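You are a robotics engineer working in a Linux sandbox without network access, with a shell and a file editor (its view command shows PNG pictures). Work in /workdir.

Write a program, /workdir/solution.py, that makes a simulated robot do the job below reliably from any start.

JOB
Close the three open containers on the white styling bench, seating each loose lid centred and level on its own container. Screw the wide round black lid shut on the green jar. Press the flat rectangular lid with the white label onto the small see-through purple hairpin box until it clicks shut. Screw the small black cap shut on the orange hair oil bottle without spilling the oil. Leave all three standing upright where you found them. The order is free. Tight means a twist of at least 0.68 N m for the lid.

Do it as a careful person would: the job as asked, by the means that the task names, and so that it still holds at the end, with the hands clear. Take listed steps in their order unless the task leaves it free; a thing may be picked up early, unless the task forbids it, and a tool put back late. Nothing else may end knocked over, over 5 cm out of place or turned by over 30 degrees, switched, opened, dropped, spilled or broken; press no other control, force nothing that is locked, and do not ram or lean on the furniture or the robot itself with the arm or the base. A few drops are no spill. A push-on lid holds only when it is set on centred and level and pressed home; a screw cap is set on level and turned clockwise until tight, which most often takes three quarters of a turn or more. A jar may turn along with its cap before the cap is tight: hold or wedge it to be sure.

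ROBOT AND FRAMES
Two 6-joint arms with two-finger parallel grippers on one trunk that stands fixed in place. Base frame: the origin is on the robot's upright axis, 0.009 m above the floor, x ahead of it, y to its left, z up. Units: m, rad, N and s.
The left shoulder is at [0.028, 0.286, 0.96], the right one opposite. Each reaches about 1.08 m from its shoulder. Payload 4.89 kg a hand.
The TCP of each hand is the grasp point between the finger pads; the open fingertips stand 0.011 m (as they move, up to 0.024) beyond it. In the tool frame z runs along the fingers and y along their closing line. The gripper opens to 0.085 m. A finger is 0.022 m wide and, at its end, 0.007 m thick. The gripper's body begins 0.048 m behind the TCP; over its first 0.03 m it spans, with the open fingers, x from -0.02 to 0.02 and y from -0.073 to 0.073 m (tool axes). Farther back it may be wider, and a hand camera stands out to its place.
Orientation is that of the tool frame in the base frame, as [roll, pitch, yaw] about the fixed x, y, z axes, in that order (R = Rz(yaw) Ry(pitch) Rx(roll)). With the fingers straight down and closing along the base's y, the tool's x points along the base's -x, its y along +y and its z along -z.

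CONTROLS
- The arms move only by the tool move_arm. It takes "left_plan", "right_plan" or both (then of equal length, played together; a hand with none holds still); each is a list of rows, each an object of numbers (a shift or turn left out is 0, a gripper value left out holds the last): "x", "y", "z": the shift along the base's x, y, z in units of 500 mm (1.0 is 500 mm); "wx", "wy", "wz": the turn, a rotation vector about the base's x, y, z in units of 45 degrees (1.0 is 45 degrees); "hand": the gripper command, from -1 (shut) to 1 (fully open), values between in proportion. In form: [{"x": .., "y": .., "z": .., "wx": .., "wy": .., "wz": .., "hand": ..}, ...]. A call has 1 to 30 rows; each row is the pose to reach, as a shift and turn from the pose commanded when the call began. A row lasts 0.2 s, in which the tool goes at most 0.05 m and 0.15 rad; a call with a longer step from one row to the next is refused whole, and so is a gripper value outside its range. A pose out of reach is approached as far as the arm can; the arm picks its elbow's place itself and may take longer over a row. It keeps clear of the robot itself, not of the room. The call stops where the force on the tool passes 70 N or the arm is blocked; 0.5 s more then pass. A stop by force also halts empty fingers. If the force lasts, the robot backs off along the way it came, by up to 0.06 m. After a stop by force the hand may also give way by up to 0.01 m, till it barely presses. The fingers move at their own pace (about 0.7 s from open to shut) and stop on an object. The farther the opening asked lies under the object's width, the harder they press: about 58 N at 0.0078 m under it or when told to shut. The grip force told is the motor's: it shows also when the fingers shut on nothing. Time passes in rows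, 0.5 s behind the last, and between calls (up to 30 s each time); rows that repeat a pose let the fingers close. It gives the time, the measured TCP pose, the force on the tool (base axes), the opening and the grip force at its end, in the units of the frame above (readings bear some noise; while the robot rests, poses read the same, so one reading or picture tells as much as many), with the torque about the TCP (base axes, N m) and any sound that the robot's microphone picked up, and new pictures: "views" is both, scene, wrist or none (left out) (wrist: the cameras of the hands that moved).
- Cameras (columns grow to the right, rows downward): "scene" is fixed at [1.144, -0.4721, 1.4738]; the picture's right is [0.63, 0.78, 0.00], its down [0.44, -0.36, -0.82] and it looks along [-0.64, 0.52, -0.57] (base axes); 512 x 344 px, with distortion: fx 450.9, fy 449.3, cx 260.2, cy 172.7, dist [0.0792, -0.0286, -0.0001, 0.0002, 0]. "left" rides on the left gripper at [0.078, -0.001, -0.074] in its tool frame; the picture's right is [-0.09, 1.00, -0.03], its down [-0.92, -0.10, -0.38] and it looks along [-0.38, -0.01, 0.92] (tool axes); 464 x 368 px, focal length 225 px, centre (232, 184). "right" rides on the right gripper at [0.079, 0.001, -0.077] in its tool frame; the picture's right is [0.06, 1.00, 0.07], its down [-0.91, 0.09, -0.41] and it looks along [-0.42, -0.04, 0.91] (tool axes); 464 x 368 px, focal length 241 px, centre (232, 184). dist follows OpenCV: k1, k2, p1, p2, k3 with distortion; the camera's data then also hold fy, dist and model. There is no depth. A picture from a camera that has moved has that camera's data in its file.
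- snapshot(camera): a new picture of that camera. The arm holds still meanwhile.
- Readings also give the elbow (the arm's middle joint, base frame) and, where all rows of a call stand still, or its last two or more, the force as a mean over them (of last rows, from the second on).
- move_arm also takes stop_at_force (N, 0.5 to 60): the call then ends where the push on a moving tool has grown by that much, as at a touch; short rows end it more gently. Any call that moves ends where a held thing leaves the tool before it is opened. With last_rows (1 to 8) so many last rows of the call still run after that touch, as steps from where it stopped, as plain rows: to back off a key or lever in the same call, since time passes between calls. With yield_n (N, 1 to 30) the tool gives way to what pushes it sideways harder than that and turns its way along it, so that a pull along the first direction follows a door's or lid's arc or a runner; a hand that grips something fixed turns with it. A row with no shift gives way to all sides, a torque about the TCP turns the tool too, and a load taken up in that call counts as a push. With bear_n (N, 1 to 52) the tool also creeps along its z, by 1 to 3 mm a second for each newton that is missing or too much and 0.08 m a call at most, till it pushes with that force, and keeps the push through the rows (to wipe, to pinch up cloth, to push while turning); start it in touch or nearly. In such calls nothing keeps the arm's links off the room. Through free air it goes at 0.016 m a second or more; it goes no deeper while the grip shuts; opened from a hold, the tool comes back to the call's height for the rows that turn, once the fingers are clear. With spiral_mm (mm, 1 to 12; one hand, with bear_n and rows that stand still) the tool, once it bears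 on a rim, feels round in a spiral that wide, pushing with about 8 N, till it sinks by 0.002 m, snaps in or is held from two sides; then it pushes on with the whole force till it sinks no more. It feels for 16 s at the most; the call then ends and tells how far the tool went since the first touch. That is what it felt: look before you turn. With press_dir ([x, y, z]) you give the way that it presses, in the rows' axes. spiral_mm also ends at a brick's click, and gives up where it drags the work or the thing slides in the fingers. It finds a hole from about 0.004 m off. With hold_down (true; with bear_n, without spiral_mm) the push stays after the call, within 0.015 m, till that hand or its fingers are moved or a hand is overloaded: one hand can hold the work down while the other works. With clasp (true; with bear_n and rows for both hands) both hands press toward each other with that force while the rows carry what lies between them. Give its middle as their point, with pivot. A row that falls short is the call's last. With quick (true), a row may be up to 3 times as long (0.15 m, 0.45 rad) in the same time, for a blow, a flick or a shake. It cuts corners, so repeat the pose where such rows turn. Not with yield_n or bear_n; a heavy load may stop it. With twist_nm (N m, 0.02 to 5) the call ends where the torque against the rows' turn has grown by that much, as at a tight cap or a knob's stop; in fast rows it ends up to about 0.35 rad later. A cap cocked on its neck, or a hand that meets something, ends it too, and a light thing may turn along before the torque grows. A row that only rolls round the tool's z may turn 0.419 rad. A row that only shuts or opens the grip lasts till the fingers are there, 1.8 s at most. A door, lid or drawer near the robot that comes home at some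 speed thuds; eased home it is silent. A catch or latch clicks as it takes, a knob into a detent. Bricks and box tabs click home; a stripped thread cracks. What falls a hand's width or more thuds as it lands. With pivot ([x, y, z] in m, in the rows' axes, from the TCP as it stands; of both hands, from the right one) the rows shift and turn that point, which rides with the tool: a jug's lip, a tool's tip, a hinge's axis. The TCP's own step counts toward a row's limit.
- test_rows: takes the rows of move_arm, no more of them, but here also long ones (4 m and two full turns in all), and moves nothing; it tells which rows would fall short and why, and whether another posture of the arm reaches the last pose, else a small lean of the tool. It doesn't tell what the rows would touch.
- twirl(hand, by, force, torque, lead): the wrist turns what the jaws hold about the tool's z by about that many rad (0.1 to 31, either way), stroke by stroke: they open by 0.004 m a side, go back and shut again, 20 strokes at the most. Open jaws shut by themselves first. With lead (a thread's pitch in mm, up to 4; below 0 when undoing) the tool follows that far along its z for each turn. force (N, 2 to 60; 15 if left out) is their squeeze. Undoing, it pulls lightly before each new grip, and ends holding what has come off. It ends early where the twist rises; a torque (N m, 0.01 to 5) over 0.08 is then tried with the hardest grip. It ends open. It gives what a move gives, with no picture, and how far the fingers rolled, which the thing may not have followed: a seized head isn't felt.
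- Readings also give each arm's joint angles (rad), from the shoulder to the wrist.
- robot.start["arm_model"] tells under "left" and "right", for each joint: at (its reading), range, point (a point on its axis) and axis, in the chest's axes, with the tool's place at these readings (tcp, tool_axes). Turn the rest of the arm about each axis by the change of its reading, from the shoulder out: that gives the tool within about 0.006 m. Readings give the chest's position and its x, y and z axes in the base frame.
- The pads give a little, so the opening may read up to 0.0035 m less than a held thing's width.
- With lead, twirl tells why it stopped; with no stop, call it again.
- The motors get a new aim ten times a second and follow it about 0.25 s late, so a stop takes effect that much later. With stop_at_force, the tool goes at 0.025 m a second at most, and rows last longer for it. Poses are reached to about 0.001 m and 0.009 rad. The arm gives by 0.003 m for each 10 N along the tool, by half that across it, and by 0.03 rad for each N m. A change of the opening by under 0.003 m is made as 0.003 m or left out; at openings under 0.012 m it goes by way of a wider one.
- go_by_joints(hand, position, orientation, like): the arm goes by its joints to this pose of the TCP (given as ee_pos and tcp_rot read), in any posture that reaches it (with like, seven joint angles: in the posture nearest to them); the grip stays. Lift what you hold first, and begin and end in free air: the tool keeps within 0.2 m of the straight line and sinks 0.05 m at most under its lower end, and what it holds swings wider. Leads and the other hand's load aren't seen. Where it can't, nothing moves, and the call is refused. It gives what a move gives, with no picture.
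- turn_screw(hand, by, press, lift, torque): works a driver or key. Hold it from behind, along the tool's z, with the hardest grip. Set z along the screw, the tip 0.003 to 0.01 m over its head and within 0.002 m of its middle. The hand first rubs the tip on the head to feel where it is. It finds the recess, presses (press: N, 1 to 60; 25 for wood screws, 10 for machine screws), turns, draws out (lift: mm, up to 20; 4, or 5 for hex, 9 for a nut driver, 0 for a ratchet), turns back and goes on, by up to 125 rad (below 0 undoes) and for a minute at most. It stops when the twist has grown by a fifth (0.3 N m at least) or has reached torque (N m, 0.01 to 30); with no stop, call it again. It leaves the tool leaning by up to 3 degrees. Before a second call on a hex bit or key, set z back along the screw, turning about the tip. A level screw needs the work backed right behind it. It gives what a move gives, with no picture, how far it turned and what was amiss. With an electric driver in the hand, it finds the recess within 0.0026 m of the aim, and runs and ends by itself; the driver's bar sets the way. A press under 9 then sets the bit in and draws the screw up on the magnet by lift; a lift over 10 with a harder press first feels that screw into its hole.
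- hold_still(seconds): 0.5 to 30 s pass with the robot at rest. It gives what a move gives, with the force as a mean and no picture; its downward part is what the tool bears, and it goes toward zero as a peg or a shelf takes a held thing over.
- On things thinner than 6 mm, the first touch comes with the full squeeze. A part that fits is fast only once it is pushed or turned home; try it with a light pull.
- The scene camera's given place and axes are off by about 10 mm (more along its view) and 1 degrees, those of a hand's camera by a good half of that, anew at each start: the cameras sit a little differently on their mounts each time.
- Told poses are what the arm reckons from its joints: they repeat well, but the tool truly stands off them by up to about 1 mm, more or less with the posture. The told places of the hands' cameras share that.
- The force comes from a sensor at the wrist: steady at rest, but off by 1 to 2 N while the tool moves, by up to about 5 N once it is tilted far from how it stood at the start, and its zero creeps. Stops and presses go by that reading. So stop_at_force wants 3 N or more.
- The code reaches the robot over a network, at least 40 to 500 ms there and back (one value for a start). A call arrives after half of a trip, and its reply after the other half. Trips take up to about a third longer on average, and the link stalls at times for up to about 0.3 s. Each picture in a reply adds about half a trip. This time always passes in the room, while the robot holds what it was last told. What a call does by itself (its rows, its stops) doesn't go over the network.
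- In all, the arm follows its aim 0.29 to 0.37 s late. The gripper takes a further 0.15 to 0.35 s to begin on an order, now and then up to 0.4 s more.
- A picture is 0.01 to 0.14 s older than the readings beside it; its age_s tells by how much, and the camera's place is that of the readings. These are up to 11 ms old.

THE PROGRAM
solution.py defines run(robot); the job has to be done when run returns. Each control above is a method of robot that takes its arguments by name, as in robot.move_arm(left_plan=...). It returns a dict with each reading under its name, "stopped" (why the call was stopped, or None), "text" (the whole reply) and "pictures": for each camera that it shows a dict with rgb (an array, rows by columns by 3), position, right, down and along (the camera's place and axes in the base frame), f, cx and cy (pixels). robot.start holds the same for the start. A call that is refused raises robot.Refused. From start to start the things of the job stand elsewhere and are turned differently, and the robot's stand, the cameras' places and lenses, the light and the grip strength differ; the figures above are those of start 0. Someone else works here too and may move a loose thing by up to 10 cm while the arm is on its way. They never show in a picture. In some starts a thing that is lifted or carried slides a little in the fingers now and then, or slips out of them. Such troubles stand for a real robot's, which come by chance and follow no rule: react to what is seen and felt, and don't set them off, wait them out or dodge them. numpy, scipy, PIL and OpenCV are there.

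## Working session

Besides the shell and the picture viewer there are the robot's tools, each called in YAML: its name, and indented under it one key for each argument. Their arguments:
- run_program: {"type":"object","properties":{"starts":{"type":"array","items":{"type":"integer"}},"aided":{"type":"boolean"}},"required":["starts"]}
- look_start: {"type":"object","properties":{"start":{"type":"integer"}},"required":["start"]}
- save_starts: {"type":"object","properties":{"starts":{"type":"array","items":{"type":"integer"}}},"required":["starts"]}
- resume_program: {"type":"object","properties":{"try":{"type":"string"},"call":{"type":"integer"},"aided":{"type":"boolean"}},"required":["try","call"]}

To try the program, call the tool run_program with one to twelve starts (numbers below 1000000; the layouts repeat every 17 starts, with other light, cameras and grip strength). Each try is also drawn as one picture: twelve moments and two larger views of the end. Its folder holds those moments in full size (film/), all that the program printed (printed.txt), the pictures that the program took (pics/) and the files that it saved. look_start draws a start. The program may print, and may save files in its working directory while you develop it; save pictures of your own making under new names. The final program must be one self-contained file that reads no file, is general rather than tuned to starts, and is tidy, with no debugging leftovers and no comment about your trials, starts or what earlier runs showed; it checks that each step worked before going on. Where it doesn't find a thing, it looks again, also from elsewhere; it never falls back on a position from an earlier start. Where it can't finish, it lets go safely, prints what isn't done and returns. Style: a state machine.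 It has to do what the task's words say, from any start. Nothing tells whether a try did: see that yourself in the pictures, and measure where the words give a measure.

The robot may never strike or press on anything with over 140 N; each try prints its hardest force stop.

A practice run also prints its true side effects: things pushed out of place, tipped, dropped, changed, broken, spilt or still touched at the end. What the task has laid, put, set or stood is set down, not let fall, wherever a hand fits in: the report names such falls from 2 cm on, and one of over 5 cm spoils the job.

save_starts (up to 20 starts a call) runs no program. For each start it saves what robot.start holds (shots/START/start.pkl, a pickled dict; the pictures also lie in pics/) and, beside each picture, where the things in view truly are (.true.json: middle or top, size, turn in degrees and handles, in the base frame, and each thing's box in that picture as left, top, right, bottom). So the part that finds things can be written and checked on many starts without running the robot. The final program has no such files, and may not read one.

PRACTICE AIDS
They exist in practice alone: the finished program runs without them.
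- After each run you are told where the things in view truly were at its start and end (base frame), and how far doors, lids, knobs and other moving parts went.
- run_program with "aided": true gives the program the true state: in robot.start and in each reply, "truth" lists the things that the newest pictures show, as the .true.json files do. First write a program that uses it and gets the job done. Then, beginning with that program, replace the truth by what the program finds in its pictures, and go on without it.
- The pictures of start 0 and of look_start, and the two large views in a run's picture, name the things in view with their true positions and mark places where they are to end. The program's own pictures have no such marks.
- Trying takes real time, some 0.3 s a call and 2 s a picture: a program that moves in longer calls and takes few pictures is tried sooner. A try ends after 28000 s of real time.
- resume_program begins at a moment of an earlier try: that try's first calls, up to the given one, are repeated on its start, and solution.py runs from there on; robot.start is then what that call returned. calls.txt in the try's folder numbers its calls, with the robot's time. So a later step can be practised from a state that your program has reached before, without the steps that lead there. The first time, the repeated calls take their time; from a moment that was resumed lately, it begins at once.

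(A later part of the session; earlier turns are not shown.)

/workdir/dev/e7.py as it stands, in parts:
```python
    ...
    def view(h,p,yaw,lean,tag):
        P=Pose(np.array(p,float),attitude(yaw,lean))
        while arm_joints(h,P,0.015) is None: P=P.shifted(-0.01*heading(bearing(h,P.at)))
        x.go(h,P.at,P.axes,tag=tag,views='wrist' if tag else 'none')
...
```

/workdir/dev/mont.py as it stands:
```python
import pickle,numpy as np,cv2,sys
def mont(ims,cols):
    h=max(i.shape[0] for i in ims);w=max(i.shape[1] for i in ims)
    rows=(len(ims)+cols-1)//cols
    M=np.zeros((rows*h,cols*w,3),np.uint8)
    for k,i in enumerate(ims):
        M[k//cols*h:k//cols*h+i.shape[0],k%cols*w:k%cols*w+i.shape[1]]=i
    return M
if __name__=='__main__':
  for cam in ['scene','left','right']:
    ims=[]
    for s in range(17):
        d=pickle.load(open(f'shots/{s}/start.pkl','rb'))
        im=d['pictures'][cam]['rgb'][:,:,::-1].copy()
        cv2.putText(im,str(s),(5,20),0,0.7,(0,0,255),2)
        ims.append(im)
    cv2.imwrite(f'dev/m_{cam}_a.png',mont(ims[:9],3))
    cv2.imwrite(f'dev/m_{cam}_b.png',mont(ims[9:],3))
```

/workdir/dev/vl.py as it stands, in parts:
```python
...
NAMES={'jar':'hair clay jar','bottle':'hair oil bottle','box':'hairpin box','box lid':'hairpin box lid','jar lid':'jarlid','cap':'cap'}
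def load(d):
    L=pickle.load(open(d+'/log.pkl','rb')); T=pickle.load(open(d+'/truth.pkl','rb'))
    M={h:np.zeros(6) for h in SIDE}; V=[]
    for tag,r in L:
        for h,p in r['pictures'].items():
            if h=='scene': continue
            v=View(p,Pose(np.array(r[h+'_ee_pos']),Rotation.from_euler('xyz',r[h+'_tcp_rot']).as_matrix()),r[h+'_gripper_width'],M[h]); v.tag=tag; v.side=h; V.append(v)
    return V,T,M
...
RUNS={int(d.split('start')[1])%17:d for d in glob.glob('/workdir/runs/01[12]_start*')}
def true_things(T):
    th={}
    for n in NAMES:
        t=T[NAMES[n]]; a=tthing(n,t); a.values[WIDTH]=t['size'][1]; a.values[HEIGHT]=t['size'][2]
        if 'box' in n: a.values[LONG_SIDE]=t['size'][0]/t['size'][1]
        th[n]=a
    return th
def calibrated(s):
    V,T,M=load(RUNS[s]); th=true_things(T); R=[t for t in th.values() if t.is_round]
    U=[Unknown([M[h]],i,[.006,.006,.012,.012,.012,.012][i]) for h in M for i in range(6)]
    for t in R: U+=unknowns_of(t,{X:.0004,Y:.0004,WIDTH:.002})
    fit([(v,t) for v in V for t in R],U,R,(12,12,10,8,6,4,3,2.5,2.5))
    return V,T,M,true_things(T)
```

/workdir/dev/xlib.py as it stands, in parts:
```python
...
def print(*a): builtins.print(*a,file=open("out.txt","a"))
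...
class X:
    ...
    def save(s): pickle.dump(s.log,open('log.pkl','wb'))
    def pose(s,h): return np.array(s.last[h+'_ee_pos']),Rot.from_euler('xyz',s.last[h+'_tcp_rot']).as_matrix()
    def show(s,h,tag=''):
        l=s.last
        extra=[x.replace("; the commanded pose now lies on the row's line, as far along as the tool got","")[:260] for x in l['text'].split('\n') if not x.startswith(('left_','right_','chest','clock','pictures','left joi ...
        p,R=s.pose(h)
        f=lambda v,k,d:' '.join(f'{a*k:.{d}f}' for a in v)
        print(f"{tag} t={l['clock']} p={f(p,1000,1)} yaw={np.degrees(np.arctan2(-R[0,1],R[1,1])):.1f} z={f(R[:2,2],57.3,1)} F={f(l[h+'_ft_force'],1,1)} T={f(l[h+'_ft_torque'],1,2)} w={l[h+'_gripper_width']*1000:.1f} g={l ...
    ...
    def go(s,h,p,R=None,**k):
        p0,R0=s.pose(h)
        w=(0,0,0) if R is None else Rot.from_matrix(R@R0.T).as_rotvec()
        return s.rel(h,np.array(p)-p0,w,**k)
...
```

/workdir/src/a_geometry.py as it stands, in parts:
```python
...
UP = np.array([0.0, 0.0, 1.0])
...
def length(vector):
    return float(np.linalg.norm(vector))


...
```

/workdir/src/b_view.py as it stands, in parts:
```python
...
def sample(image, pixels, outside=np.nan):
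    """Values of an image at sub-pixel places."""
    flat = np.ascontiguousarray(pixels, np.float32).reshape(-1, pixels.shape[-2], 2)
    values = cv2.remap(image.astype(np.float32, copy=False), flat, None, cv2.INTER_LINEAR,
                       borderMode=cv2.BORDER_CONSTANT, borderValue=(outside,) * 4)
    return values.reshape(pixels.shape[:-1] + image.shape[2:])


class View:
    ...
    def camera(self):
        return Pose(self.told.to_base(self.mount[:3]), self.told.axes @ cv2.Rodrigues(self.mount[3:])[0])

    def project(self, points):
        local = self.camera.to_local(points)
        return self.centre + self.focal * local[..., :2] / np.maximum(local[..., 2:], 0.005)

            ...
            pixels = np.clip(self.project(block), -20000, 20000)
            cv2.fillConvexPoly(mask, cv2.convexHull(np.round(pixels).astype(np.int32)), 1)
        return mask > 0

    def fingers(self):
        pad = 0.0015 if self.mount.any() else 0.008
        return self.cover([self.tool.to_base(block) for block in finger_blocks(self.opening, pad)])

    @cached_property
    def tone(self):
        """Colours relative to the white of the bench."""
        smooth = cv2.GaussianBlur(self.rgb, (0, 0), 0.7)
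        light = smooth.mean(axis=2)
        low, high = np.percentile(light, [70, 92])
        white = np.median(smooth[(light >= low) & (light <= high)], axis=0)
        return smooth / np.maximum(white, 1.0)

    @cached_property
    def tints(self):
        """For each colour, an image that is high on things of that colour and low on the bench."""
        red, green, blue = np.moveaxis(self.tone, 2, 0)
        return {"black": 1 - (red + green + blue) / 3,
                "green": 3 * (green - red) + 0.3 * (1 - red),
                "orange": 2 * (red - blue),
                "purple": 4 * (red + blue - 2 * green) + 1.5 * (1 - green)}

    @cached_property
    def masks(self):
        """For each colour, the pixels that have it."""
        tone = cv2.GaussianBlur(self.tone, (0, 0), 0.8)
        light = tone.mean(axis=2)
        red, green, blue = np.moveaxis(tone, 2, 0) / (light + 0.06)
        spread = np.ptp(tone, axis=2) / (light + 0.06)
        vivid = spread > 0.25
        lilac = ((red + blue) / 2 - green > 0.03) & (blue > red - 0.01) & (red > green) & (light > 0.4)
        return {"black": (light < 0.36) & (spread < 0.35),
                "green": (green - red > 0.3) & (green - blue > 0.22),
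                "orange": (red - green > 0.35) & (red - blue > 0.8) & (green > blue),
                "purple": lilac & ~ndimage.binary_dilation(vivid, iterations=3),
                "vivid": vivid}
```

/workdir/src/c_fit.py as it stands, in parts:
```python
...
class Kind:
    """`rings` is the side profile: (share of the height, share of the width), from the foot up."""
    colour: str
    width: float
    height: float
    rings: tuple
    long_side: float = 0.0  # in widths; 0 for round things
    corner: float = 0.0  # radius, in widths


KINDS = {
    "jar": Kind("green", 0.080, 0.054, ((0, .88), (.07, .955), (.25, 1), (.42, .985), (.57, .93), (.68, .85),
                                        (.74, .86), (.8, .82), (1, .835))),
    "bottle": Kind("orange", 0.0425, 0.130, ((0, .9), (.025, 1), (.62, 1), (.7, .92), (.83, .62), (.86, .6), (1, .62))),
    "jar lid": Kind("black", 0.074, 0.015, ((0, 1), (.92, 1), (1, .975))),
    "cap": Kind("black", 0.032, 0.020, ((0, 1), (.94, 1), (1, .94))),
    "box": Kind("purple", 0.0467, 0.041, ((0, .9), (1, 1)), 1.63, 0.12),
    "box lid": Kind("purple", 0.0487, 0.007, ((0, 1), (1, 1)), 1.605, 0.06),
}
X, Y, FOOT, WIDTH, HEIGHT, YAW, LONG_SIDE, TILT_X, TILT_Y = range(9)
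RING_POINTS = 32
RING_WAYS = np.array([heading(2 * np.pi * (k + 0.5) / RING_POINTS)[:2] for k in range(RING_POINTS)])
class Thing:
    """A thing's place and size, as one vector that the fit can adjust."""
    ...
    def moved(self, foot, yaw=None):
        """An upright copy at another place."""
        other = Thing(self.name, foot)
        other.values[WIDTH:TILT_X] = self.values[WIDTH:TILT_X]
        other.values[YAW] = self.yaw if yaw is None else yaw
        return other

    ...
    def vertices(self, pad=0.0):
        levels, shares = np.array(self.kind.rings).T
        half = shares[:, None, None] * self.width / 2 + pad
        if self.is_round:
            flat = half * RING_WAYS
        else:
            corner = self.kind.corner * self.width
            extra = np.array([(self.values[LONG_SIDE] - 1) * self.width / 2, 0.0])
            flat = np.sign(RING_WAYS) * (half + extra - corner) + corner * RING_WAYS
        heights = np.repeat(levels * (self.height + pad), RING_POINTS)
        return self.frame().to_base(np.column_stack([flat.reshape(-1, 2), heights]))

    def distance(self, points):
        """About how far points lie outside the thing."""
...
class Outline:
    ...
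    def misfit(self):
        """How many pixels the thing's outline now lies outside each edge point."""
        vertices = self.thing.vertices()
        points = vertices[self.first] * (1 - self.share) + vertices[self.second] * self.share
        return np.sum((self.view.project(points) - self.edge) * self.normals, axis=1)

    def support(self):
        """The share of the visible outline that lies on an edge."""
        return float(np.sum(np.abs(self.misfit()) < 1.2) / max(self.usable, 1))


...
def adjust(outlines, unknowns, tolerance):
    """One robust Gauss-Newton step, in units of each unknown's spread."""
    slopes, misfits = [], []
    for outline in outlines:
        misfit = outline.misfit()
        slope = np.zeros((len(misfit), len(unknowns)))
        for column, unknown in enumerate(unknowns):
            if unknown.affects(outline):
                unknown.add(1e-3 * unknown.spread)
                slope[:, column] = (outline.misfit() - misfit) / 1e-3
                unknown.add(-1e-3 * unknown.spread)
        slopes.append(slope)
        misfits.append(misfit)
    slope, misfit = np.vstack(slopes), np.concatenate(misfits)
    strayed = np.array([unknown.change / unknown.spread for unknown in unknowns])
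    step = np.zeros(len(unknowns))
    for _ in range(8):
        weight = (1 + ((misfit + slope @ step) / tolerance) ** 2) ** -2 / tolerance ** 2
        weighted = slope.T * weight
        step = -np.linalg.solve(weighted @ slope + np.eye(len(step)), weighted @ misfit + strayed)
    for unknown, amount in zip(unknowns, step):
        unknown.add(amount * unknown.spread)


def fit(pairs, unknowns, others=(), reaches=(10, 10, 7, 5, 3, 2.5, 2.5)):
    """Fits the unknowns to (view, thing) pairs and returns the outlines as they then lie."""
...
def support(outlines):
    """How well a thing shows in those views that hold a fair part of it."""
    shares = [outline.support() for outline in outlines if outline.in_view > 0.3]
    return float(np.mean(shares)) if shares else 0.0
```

View /workdir/dev/a.png

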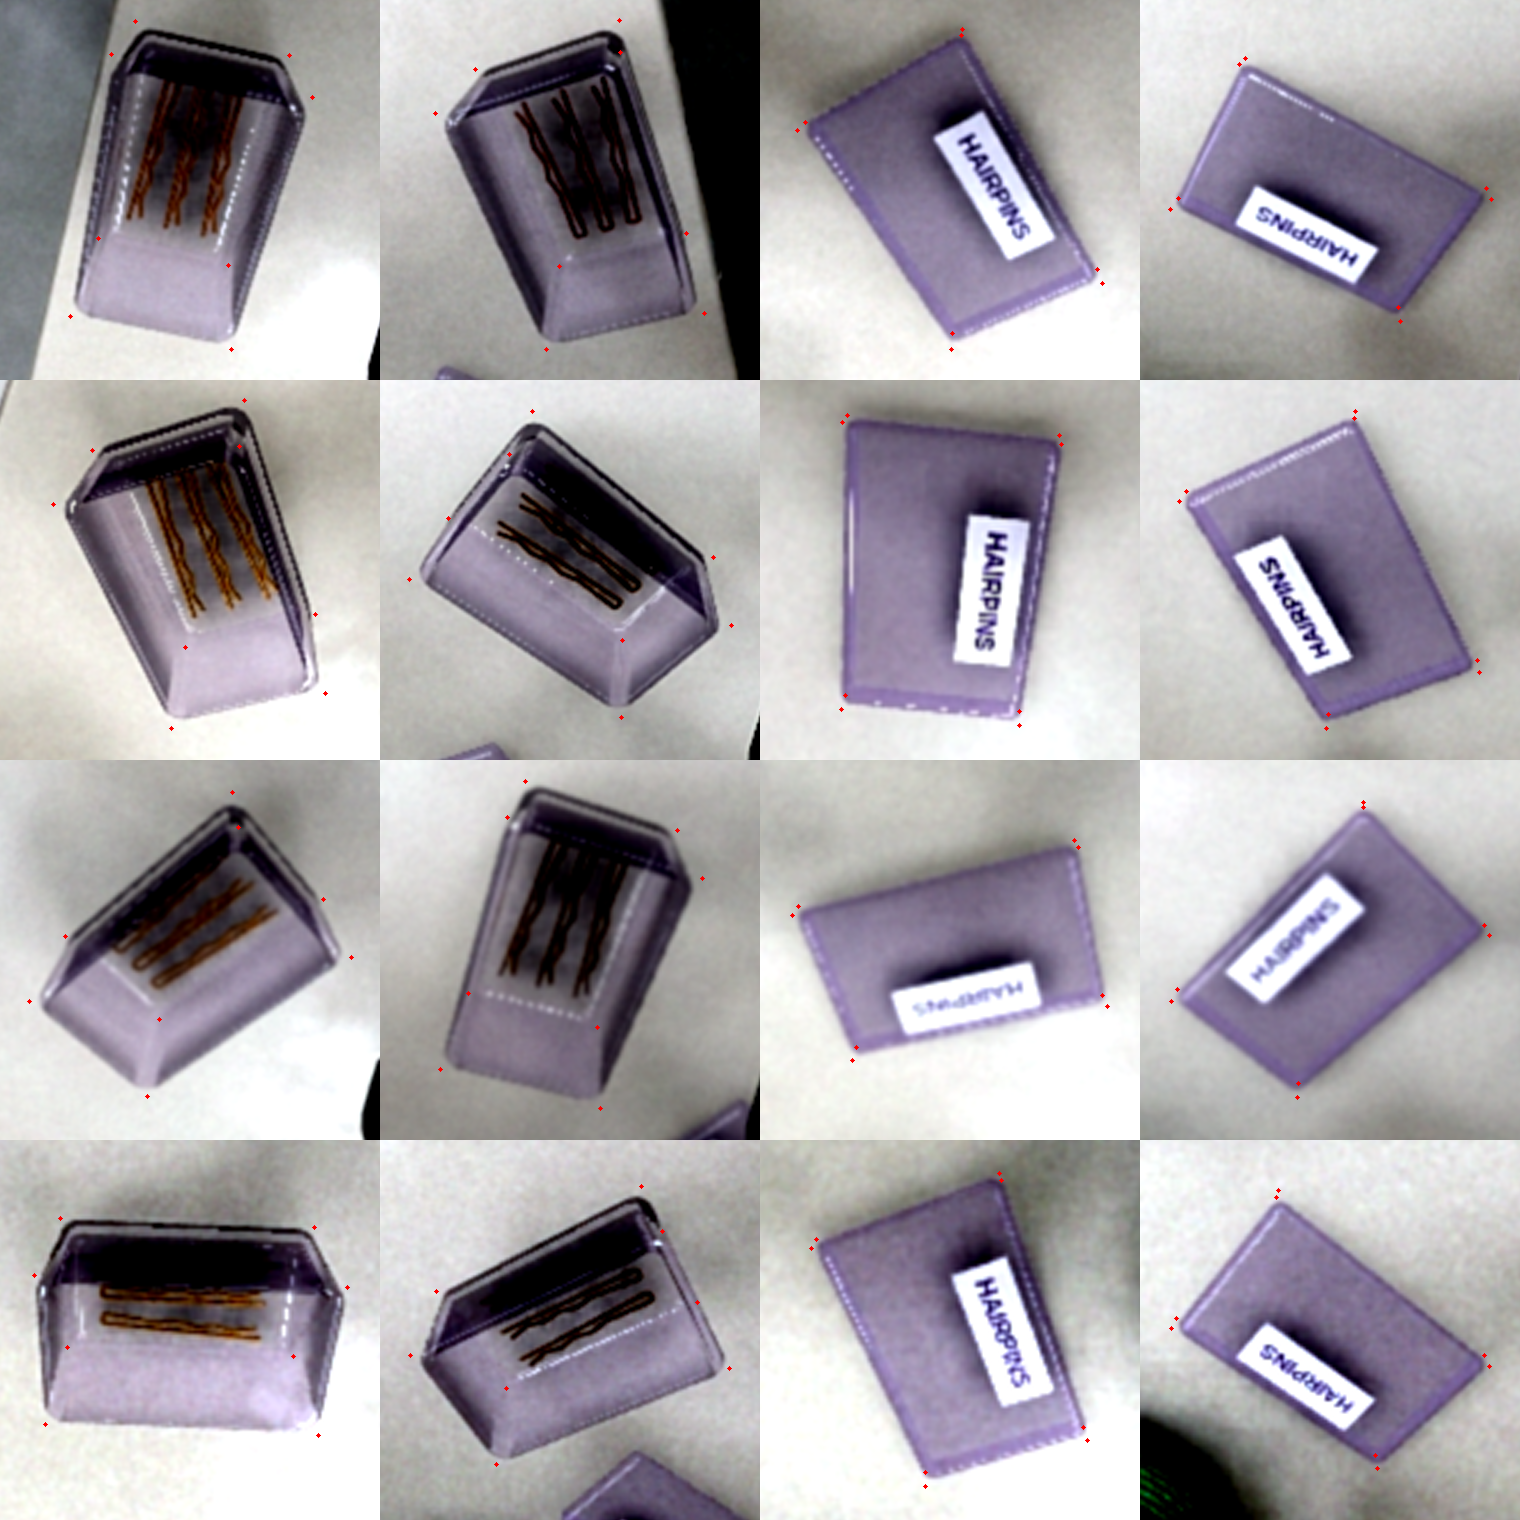

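```bash
cd /workdir && python3 - <<'E'
import re
s=open('src/c_fit.py').read()
s=s.replace("""    long_side: float = 0.0  # in widths; 0 for round things
""","""    long_side: float = 0.0  # in widths; 0 for round things
    corner: float = 0.0  # radius, in widths
""").replace("corner = 0.06 * self.width","corner = self.kind.corner * self.width").replace("(1, 1)), 1.63)","(1, 1)), 1.63, 0.12)").replace("1.605),","1.605, 0.06),").replace("slopes, misfits, weights = [], [], []","slopes, misfits = [], []")
open('src/c_fit.py','w').write(s)
E
cat > dev/v7.py <<'E'
from vl import *
from scipy.optimize import least_squares
D=[calibrated(s) for s in range(17)]
KINDS['box']=replace(KINDS['box'],rings=((0,.82),(.08,.9),(.9,.97),(1,.97)))
for n in NAMES:
    k=KINDS[n]; lv=np.array(k.rings)[:,0]
    p0=np.r_[np.array(k.rings)[:,1],1.0,k.corner]; p=p0.copy()
    def setk(p):
        kk=replace(k,rings=tuple(zip(lv*p[-2],p[:-2])),corner=p[-1])
        for V,T,M,th in D: th[n].kind=kk
    for reach in (4,3,2.5):
        setk(p); O=[]
        for V,T,M,th in D: O+=[o for o in fit([(v,th[n]) for v in V if length(v.camera.at-th[n].top)<0.3],[],th.values(),()) if o.in_view>0.4]
        def res(p): setk(p); return np.r_[np.concatenate([o.misfit() for o in O]),(p-p0)*15]
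        p=least_squares(res,p,loss='cauchy',f_scale=0.5,diff_step=1e-3,max_nfev=6).x
    setk(p); print(n,len(O),dict(zip(lv,p[:-2].round(3))),'h',p[-2].round(3),'corner',p[-1].round(3),'support',round(support(O),2),'med',np.median(abs(res(p))).round(2))
print({n:(np.mean([th[n].width/th['jar'].width for *_,th in D]).round(4),np.mean([th[n].height/th['bottle'].height for *_,th in D]).round(4),np.mean([th[n].values[LONG_SIDE] for *_,th in D]).round(3)) for n in NAMES})
print([(round(th['jar'].width*1e3),round(th['bottle'].height*1e3)) for *_,th in D])
print(np.std([M[h] for _,_,M,_ in D for h in M],0).round(4),np.mean([M[h] for _,_,M,_ in D for h in M],0).round(4))
E
python3 -W ignore dev/v7.py
```

```text
jar 56 {np.float64(0.0): np.float64(0.878), np.float64(0.07): np.float64(0.993), np.float64(0.25): np.float64(1.007), np.float64(0.42): np.float64(1.003), np.float64(0.57): np.float64(0.93), np.float64(0.68): np.float64(0.85), np.float64(0.74): np.float64(0.86), np.float64(0.8): np.float64(0.82), np.float64(1.0): np.float64(0.848)} h 0.995 corner 0.0 support 0.78 med 0.35
bottle 86 {np.float64(0.0): np.float64(0.816), np.float64(0.025): np.float64(0.976), np.float64(0.62): np.float64(0.993), np.float64(0.7): np.float64(0.916), np.float64(0.83): np.float64(0.62), np.float64(0.86): np.float64(0.6), np.float64(1.0): np.float64(0.638)} h 0.996 corner 0.0 support 0.76 med 0.37
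box 63 {np.float64(0.0): np.float64(0.826), np.float64(0.08): np.float64(2.981), np.float64(0.9): np.float64(1.057), np.float64(1.0): np.float64(0.98)} h 0.99 corner 0.136 support 0.08 med 1.03
box lid 68 {np.int64(0): np.float64(0.973), np.int64(1): np.float64(1.002)} h 0.665 corner 0.076 support 0.84 med 0.4
jar lid 78 {np.float64(0.0): np.float64(1.003), np.float64(0.92): np.float64(1.003), np.float64(1.0): np.float64(0.959)} h 0.995 corner 0.0 support 0.85 med 0.37
cap 45 {np.float64(0.0): np.float64(0.987), np.float64(0.94): np.float64(0.986), np.float64(1.0): np.float64(0.958)} h 0.992 corner 0.0 support 0.84 med 0.33
{'jar': (np.float64(1.0), np.float64(0.4139), np.float64(0.0)), 'bottle': (np.float64(0.5277), np.float64(1.0), np.float64(0.0)), 'box': (np.float64(0.5793), np.float64(0.312), np.float64(1.627)), 'box lid': (np.float64(0.6034), np.float64(0.0549), np.float64(1.603)), 'jar lid': (np.float64(0.9185), np.float64(0.1172), np.float64(0.0)), 'cap': (np.float64(0.3973), np.float64(0.1574), np.float64(0.0))}
[(84, 140), (85, 127), (76, 131), (77, 126), (84, 145), (74, 110), (78, 128), (77, 119), (85, 132), (85, 141), (84, 127), (83, 125), (73, 113), (82, 141), (86, 145), (76, 127), (85, 141)]
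[0.0037 0.0036 0.0074 0.005  0.0061 0.0045] [-0.0004 -0.0003  0.0015  0.0018  0.001   0.0001]
```

```bash
cd /workdir && sed -i "s/rings=((0,.82),(.08,.9),(.9,.97),(1,.97))/rings=((0,.84),(.06,.92),(1,.97))/; s/for n in NAMES:$/for n in ('box','jar'):/; s/max_nfev=6/max_nfev=10,bounds=(p0-.08,p0+.08)/; s/dict(zip(lv,p\[:-2\].round(3)))/lv,p[:-2].round(3)/" dev/v7.py && python3 -W ignore dev/v7.py | head -2
```

```text
box 62 [0.   0.06 1.  ] [0.92  1.    1.005] h 0.974 corner 0.141 support 0.81 med 0.42
jar 56 [0.   0.07 0.25 0.42 0.57 0.68 0.74 0.8  1.  ] [0.879 0.993 1.007 1.003 0.93  0.85  0.86  0.82  0.848] h 0.995 corner 0.0 support 0.78 med 0.35
```

```bash
cd /workdir && python3 - <<'E'
s=open('src/c_fit.py').read()
a=s.index('KINDS = {'); b=s.index('X, Y, FOOT')
s=s[:a]+'''KINDS = {
    "jar": Kind("green", 0.080, 0.0538, ((0, .88), (.07, .99), (.25, 1.005), (.42, 1), (.57, .93), (.68, .85),
                                         (.74, .86), (.8, .82), (1, .845))),
    "bottle": Kind("orange", 0.0422, 0.130, ((0, .85), (.025, .98), (.62, .99), (.7, .92), (.83, .62), (.86, .6),
                                             (1, .63))),
    "jar lid": Kind("black", 0.0735, 0.0152, ((0, 1), (.92, 1), (1, .96))),
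    "cap": Kind("black", 0.0318, 0.0205, ((0, .99), (.94, .99), (1, .95))),
    "box lid": Kind("purple", 0.0483, 0.0050, ((0, .975), (1, 1)), 1.603, 0.075),
    "box": Kind("purple", 0.0463, 0.0400, ((0, .93), (.05, 1), (1, 1)), 1.627, 0.14),
}
'''+s[b:]
open('src/c_fit.py','w').write(s)
s=open('src/b_view.py').read()
a=s.index('    @cached_property\n    def tone')
s=s[:a]+'''    @cached_property
    def glare(self):
        return cv2.GaussianBlur(self.rgb, (0, 0), 1.0).max(axis=2) > 249

    @cached_property
    def tone(self):
        """Colours relative to the white of the bench."""
        smooth = cv2.GaussianBlur(self.rgb, (0, 0), 0.7)
        light = np.where(self.glare, 0, smooth.mean(axis=2))
        low, high = np.percentile(light, [78, 96])
        white = np.median(smooth[(light >= low) & (light <= high)], axis=0)
        return smooth / np.maximum(white, 1.0)

    @cached_property
    def tints(self):
        """For each colour, an image that is high on things of that colour and low on the bench."""
        red, green, blue = np.moveaxis(self.tone, 2, 0)
        return {"black": 1 - (red + green + blue) / 3,
                "green": 3 * (green - red) + 0.3 * (1 - red),
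                "orange": 2 * (red - blue),
                "purple": 4 * (red + blue - 2 * green) * ~self.glare + 1.5 * (1 - green)}

    @cached_property
    def masks(self):
        """For each colour, how surely a pixel has it."""
        tone = cv2.GaussianBlur(self.tone, (0, 0), 0.8)
        light = tone.mean(axis=2)
        red, green, blue = np.moveaxis(tone, 2, 0) / (light + 0.06)
        spread = np.ptp(tone, axis=2) / (light + 0.06)
        pale = ~ndimage.binary_dilation(spread > 0.25, iterations=3) & (light > 0.4) & ~self.glare
        return {"black": (light < 0.4) & (spread < 0.35),
                "green": (green - red > 0.3) & (green - blue > 0.22),
                "orange": (red - green > 0.35) & (red - blue > 0.8) & (green > blue),
                "purple": np.clip((np.minimum(red + 0.01, blue) - green) / 0.04, 0, 1) * pale,
                "bare": (light > 0.62) & (spread < 0.2),
                "light": np.minimum(light, 1)}

    def shows(self, mask, points):
        """The value of a mask where each point lies in the picture; NaN where it is out of sight."""
        return sample(np.where(self.fingers(), np.nan, self.masks[mask]), self.project(points))


'''
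open('src/b_view.py','w').write(s)
E
cat > src/d_scene.py <<'E'
# --------------------------------------------------------------------------
# The bench and what stands on it
# --------------------------------------------------------------------------

WORK_AREA = np.array([[0.56, -0.8], [1.1, 0.8]])
MAP_STEP, VOXEL = 0.003, 0.008
MOUNT_SPREADS = (0.005, 0.005, 0.01, 0.008, 0.008, 0.008)


def grid(area, step, z):
    xs, ys = (np.arange(low, high + step / 2, step) for low, high in area.T)
    return np.stack(np.meshgrid(xs, ys, [z], indexing="ij"), axis=-1)[:, :, 0]


def around(point, radius):
    return point[:2] + radius * np.array([[-1.0], [1.0]])


def fuse(views, mask, points):
    """The mean of a mask over the views that have each point in sight."""
    values = np.array([view.shows(mask, points) for view in views])
    return np.nansum(values, axis=0) / (np.isfinite(values).sum(axis=0) + 0.5)


def likely_places(thing, views, area, count):
    """Copies of a thing, with scores, at the places where a patch of its colour and size shows."""
    plane = grid(area, MAP_STEP, thing.foot[2])
    low, high = (fuse(views, thing.kind.colour, plane + share * thing.height * UP) for share in (0.2, 0.6))
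    patch = grid(around(np.zeros(2), 22 * MAP_STEP), MAP_STEP, 0.2 * thing.height)
    yaws = [0.0] if thing.is_round else np.arange(12) * np.pi / 12
    scores = []
    for yaw in yaws:
        gap = thing.moved(np.zeros(3), yaw).distance(patch)
        inside, ring = gap < -0.002, (gap > 0.005) & (gap < 0.018)
        scores.append(cv2.filter2D(np.minimum(low, high), -1, inside / inside.sum())
                      - cv2.filter2D(high, -1, ring / ring.sum()))
    score, best_yaw = np.max(scores, axis=0), np.argmax(scores, axis=0)
    peaks = [tuple(cell) for cell in np.argwhere((score == ndimage.maximum_filter(score, 15)) & (score > 0.06))]
    peaks.sort(key=lambda cell: -score[cell])
    return [(score[cell], thing.moved(plane[cell], yaws[best_yaw[cell]])) for cell in peaks[:count]]


def rough_level(views):
    """The height of the bench, from where the views agree on the green jar; None if they show none."""
    found = [place for z in np.arange(0.62, 1.0, 0.015)
             for place in likely_places(Thing("jar", z * UP), views, WORK_AREA, 1)]
    return float(max(found, key=lambda place: place[0])[1].foot[2]) if found else None


E
cat > dev/v8.py <<'E'
from vl import *
for s in range(17):
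    V,T,M=load(RUNS[s]); th=true_things(T); tz=th['jar'].foot[2]; t0=time.time()
    S=[v for v in V if v.tag in('high','survey')]
    a=rough_level([v for v in V if v.tag in('start','high')]); t1=time.time()
    out=f'{s} lvl {(a-tz)*1e3:.0f} ({t1-t0:.1f}s)'
    for n in KINDS:
        C=likely_places(Thing(n,a*UP),S,WORK_AREA,3)
        out+=f' | {n}: '+' '.join(f"{sc:.2f}"+(f"({length((c.foot-th[n].foot)[:2])*1e3:.0f})" if length((c.foot-th[n].foot)[:2])<0.03 else '') for sc,c in C)
    print(out)
E
python3 -W ignore dev/v8.py
```

```text
0 lvl -21 (1.3s) | jar: 0.38(8) | bottle: 0.07 | jar lid: 0.51(5) 0.43 0.39 | cap: 0.40 0.34 0.34 | box lid: 0.35(6) 0.32 0.06 | box: 0.42 0.29(26)
1 lvl -13 (1.0s) | jar: 0.40(10) | bottle: 0.17 0.13 0.08 | jar lid: 0.45(4) 0.42 0.39 | cap: 0.48 0.39 0.36 | box lid: 0.33(4) 0.28 0.07 | box: 0.40 0.26(29)
2 lvl -36 (1.0s) | jar: 0.21(14) | bottle: 0.14 0.09 | jar lid: 0.41 0.31 0.29(20) | cap: 0.38 0.36 0.34 | box lid: 0.24(12) 0.18 0.10 | box: 0.31 0.23(24) 0.12
3 lvl -5 (1.1s) | jar: 0.22(7) | bottle: 0.26 0.21(5) 0.09 | jar lid: 0.48 0.47(5) 0.31 | cap: 0.62(2) 0.34 0.33 | box lid: 0.55(2) 0.39 0.07 | box: 0.54 0.33(22)Traceback (most recent call last):
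  File "/workdir/dev/v8.py", line 6, in <module>
    out=f'{s} lvl {(a-tz)*1e3:.0f} ({t1-t0:.1f}s)'
                    ~^~~
TypeError: unsupported operand type(s) for -: 'NoneType' and 'float'
```

```bash
cd /workdir && cat > dev/v9.py <<'E'
from vl import *
ims=[]
for s in (4,5):
    V,T,M=load(RUNS[s])
    for v in V[:4]:
        im=v.rgb.copy(); im[v.masks['green']]=(0,255,0); im[v.fingers()]*=np.array([1,.6,.6],np.float32); ims.append(cv2.resize(im.astype(np.uint8)[:,:,::-1],None,fx=.7,fy=.7,interpolation=cv2.INTER_AREA))
cv2.imwrite('dev/a.png',mont(ims,4))
E
python3 -W ignore dev/v9.py
```

```text
(no output)
```

View /workdir/dev/a.png

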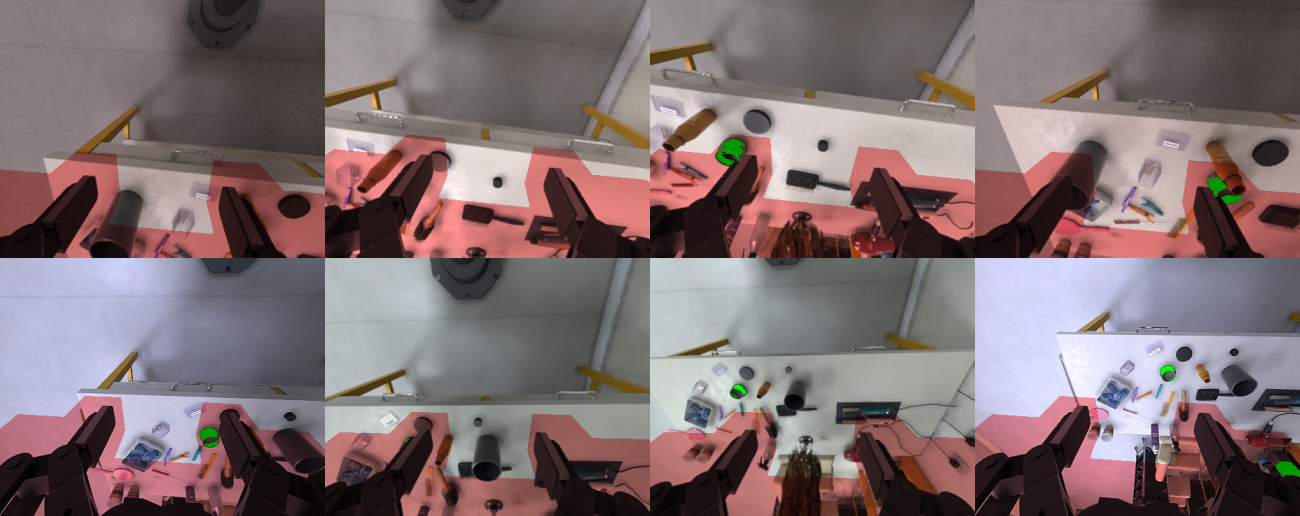

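```bash
cd /workdir && cat > src/a_geometry.py <<'E'
import re
from dataclasses import dataclass
from functools import cached_property
from itertools import product

import cv2
import numpy as np
from scipy import ndimage, sparse
from scipy.sparse.csgraph import dijkstra
from scipy.spatial.transform import Rotation

# --------------------------------------------------------------------------
# Geometry of the arms and hands
# --------------------------------------------------------------------------

SIDE = {"left": 1.0, "right": -1.0}
OTHER = {"left": "right", "right": "left"}
UP = np.array([0.0, 0.0, 1.0])
FULL_OPENING = 0.085
ARM_BASE = np.array([0.06, -0.42, 0.96])  # the left arm is the mirror image
UPPER_ARM, FOREARM, WRIST_OFFSET, WRIST_LINK, TOOL_LENGTH = 0.425, 0.392, 0.134, 0.1, 0.242


class Setback(Exception):
    """A step did not work."""


def turn(vector):
    return cv2.Rodrigues(np.asarray(vector, float))[0]


def turn_between(first, second):
    return Rotation.from_matrix(second @ first.T).as_rotvec()


def wrap(angle, period=2 * np.pi):
    return (angle + period / 2) % period - period / 2


def heading(angle):
    return np.stack([np.cos(angle), np.sin(angle), np.zeros_like(angle)], axis=-1)


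def length(vector):
    return float(np.linalg.norm(vector))


def attitude(yaw, lean=0.0, toward=None):
    """Axes of a hand that points down, turned by `yaw`, then leaned toward `toward` (else toward `yaw`)."""
    down = np.column_stack([-heading(yaw), heading(yaw + np.pi / 2), -UP])
    return turn(lean * heading((yaw if toward is None else toward) - np.pi / 2)) @ down


@dataclass(frozen=True)
class Pose:
    at: np.ndarray
    axes: np.ndarray

    @property
    def swing(self):
        """The turn that takes a hand from pointing down to pointing this way."""
        x, y, z = self.axes[:, 2]
        return np.arctan2(np.hypot(x, y), -z) * heading(np.arctan2(y, x) - np.pi / 2)

    @property
    def yaw(self):
        x, y, _ = turn(-self.swing) @ self.axes[:, 1]
        return float(np.arctan2(-x, y))

    def shifted(self, shift):
        return Pose(self.at + shift, self.axes)

    def raised(self, rise):
        return self.shifted(rise * UP)

    def backed(self, distance):
        return self.shifted(-distance * self.axes[:, 2])

    def to_base(self, points):
        return self.at + points @ self.axes.T

    def to_local(self, points):
        return (points - self.at) @ self.axes

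    def toward(self, other, step, step_angle):
        """Evenly spaced poses up to and including `other`. The wrist never rolls through its end stop."""
        swing, yaw = self.swing, self.yaw
        shift, tilt, roll = other.at - self.at, other.swing - swing, other.yaw - yaw
        count = int(max(1, np.ceil(length(shift) / step), np.ceil((length(tilt) + abs(roll)) / step_angle)))
        return [Pose(self.at + share * shift, turn(swing + share * tilt) @ attitude(yaw + share * roll))
                for share in np.arange(1, count + 1) / count]


def arm_base(side):
    return ARM_BASE * [1, -SIDE[side], 1]


def bearing(side, point):
    """The direction in which an arm reaches for a point."""
    way = point - arm_base(side)
    return float(np.arctan2(way[1], way[0]))


def arm_joints(side, pose):
    """Places of the elbow and the three wrist joints, and whether the pose is in reach.

    `pose.at` may be a whole array of points.
    """
    mirror = np.array([1.0, -SIDE[side], 1.0])
    tool_x, tool_z = pose.axes[:, 0] * mirror, pose.axes[:, 2] * mirror
    third = pose.at * mirror - TOOL_LENGTH * tool_z - ARM_BASE
    radius = np.hypot(third[..., 0], third[..., 1])
    pan = np.arctan2(third[..., 1], third[..., 0]) - np.arcsin(WRIST_OFFSET / np.maximum(radius, WRIST_OFFSET))
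    ahead, inward = heading(pan), heading(pan + np.pi / 2)
    pitch = np.arctan2(ahead @ tool_z, -tool_z[2])
    link = np.cos(pitch)[..., None] * ahead + np.sin(pitch)[..., None] * UP
    second = third - WRIST_LINK * link
    first = second - WRIST_OFFSET * inward
    span = np.linalg.norm(first, axis=-1)
    bend = np.arccos(np.clip((span ** 2 - UPPER_ARM ** 2 - FOREARM ** 2) / (2 * UPPER_ARM * FOREARM), -1, 1))
    lift = (np.arctan2(np.sum(first * ahead, axis=-1), first[..., 2])
            - np.arctan2(FOREARM * np.sin(bend), UPPER_ARM + FOREARM * np.cos(bend)))
    elbow = UPPER_ARM * (np.sin(lift)[..., None] * ahead + np.cos(lift)[..., None] * UP)
    in_reach = ((radius > 0.25) & (span > 0.27) & (span < UPPER_ARM + FOREARM - 0.008)
                & (np.abs(inward @ tool_z) < 0.9) & (lift + bend + pitch < 4.68) & (link @ tool_x < 0.96))
    return (np.stack([elbow, first, second, third], axis=-2) + ARM_BASE) * mirror, in_reach


def reaches(side, pose):
    return arm_joints(side, pose)[1]


def within_reach(side, pose):
    """The pose, drawn back toward the shoulder as far as needed."""
    for distance in np.arange(0, 0.3, 0.01):
        nearer = pose.shifted(-distance * heading(bearing(side, pose.at)))
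        if reaches(side, nearer):
            return nearer
    return pose


def fingertip(opening):
    """How far the fingertips stand beyond the TCP at an opening."""
    return float(np.sqrt(0.0571 ** 2 - (opening / 2 - 0.0051) ** 2)) - 0.0325


E
cat > dev/e8.py <<'E'
def run(robot):
    x=X(robot); show=x.show; x.show=lambda h,tag='': show(h,tag) if x.last['stopped'] else None
    tz=x.T['hair clay jar']['foot_top_z'][0]
    def view(h,p,yaw,lean,tag):
        P=within_reach(h,Pose(np.array(p,float),attitude(yaw,lean)))
        x.go(h,P.at,P.axes,tag=tag,views='wrist' if tag else 'none')
    for h,s in SIDE.items():
        view(h,(0.72,0.25*s,1.24),-1.3*s,0.25,'high')
        view(h,(0.72,0.25*s,1.24),-0.2*s,0.45,'high')
        view(h,(0.56,0.45*s,1.2),0,0,'')
    for h,s in SIDE.items():
        for a,b,yaw,lean in ((.70,.60,0,.2),(.86,.56,-1.5,0),(.86,.30,-1.5,0),(.84,.04,-1.5,0),(.70,0,0,.3),(.82,.12,1.3,0),(.86,.44,1.5,0),(.72,.30,0,.2)):
            view(h,(a,b*s,tz+0.25),yaw*s,lean,'survey')
        view(h,(0.56,0.45*s,tz+0.28),0,0,'')
    x.save(); pickle.dump(x.T,open('truth.pkl','wb'))
E
cat src/a_geometry.py dev/xlib.py dev/e8.py > solution.py
```

```text
(no output)
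```

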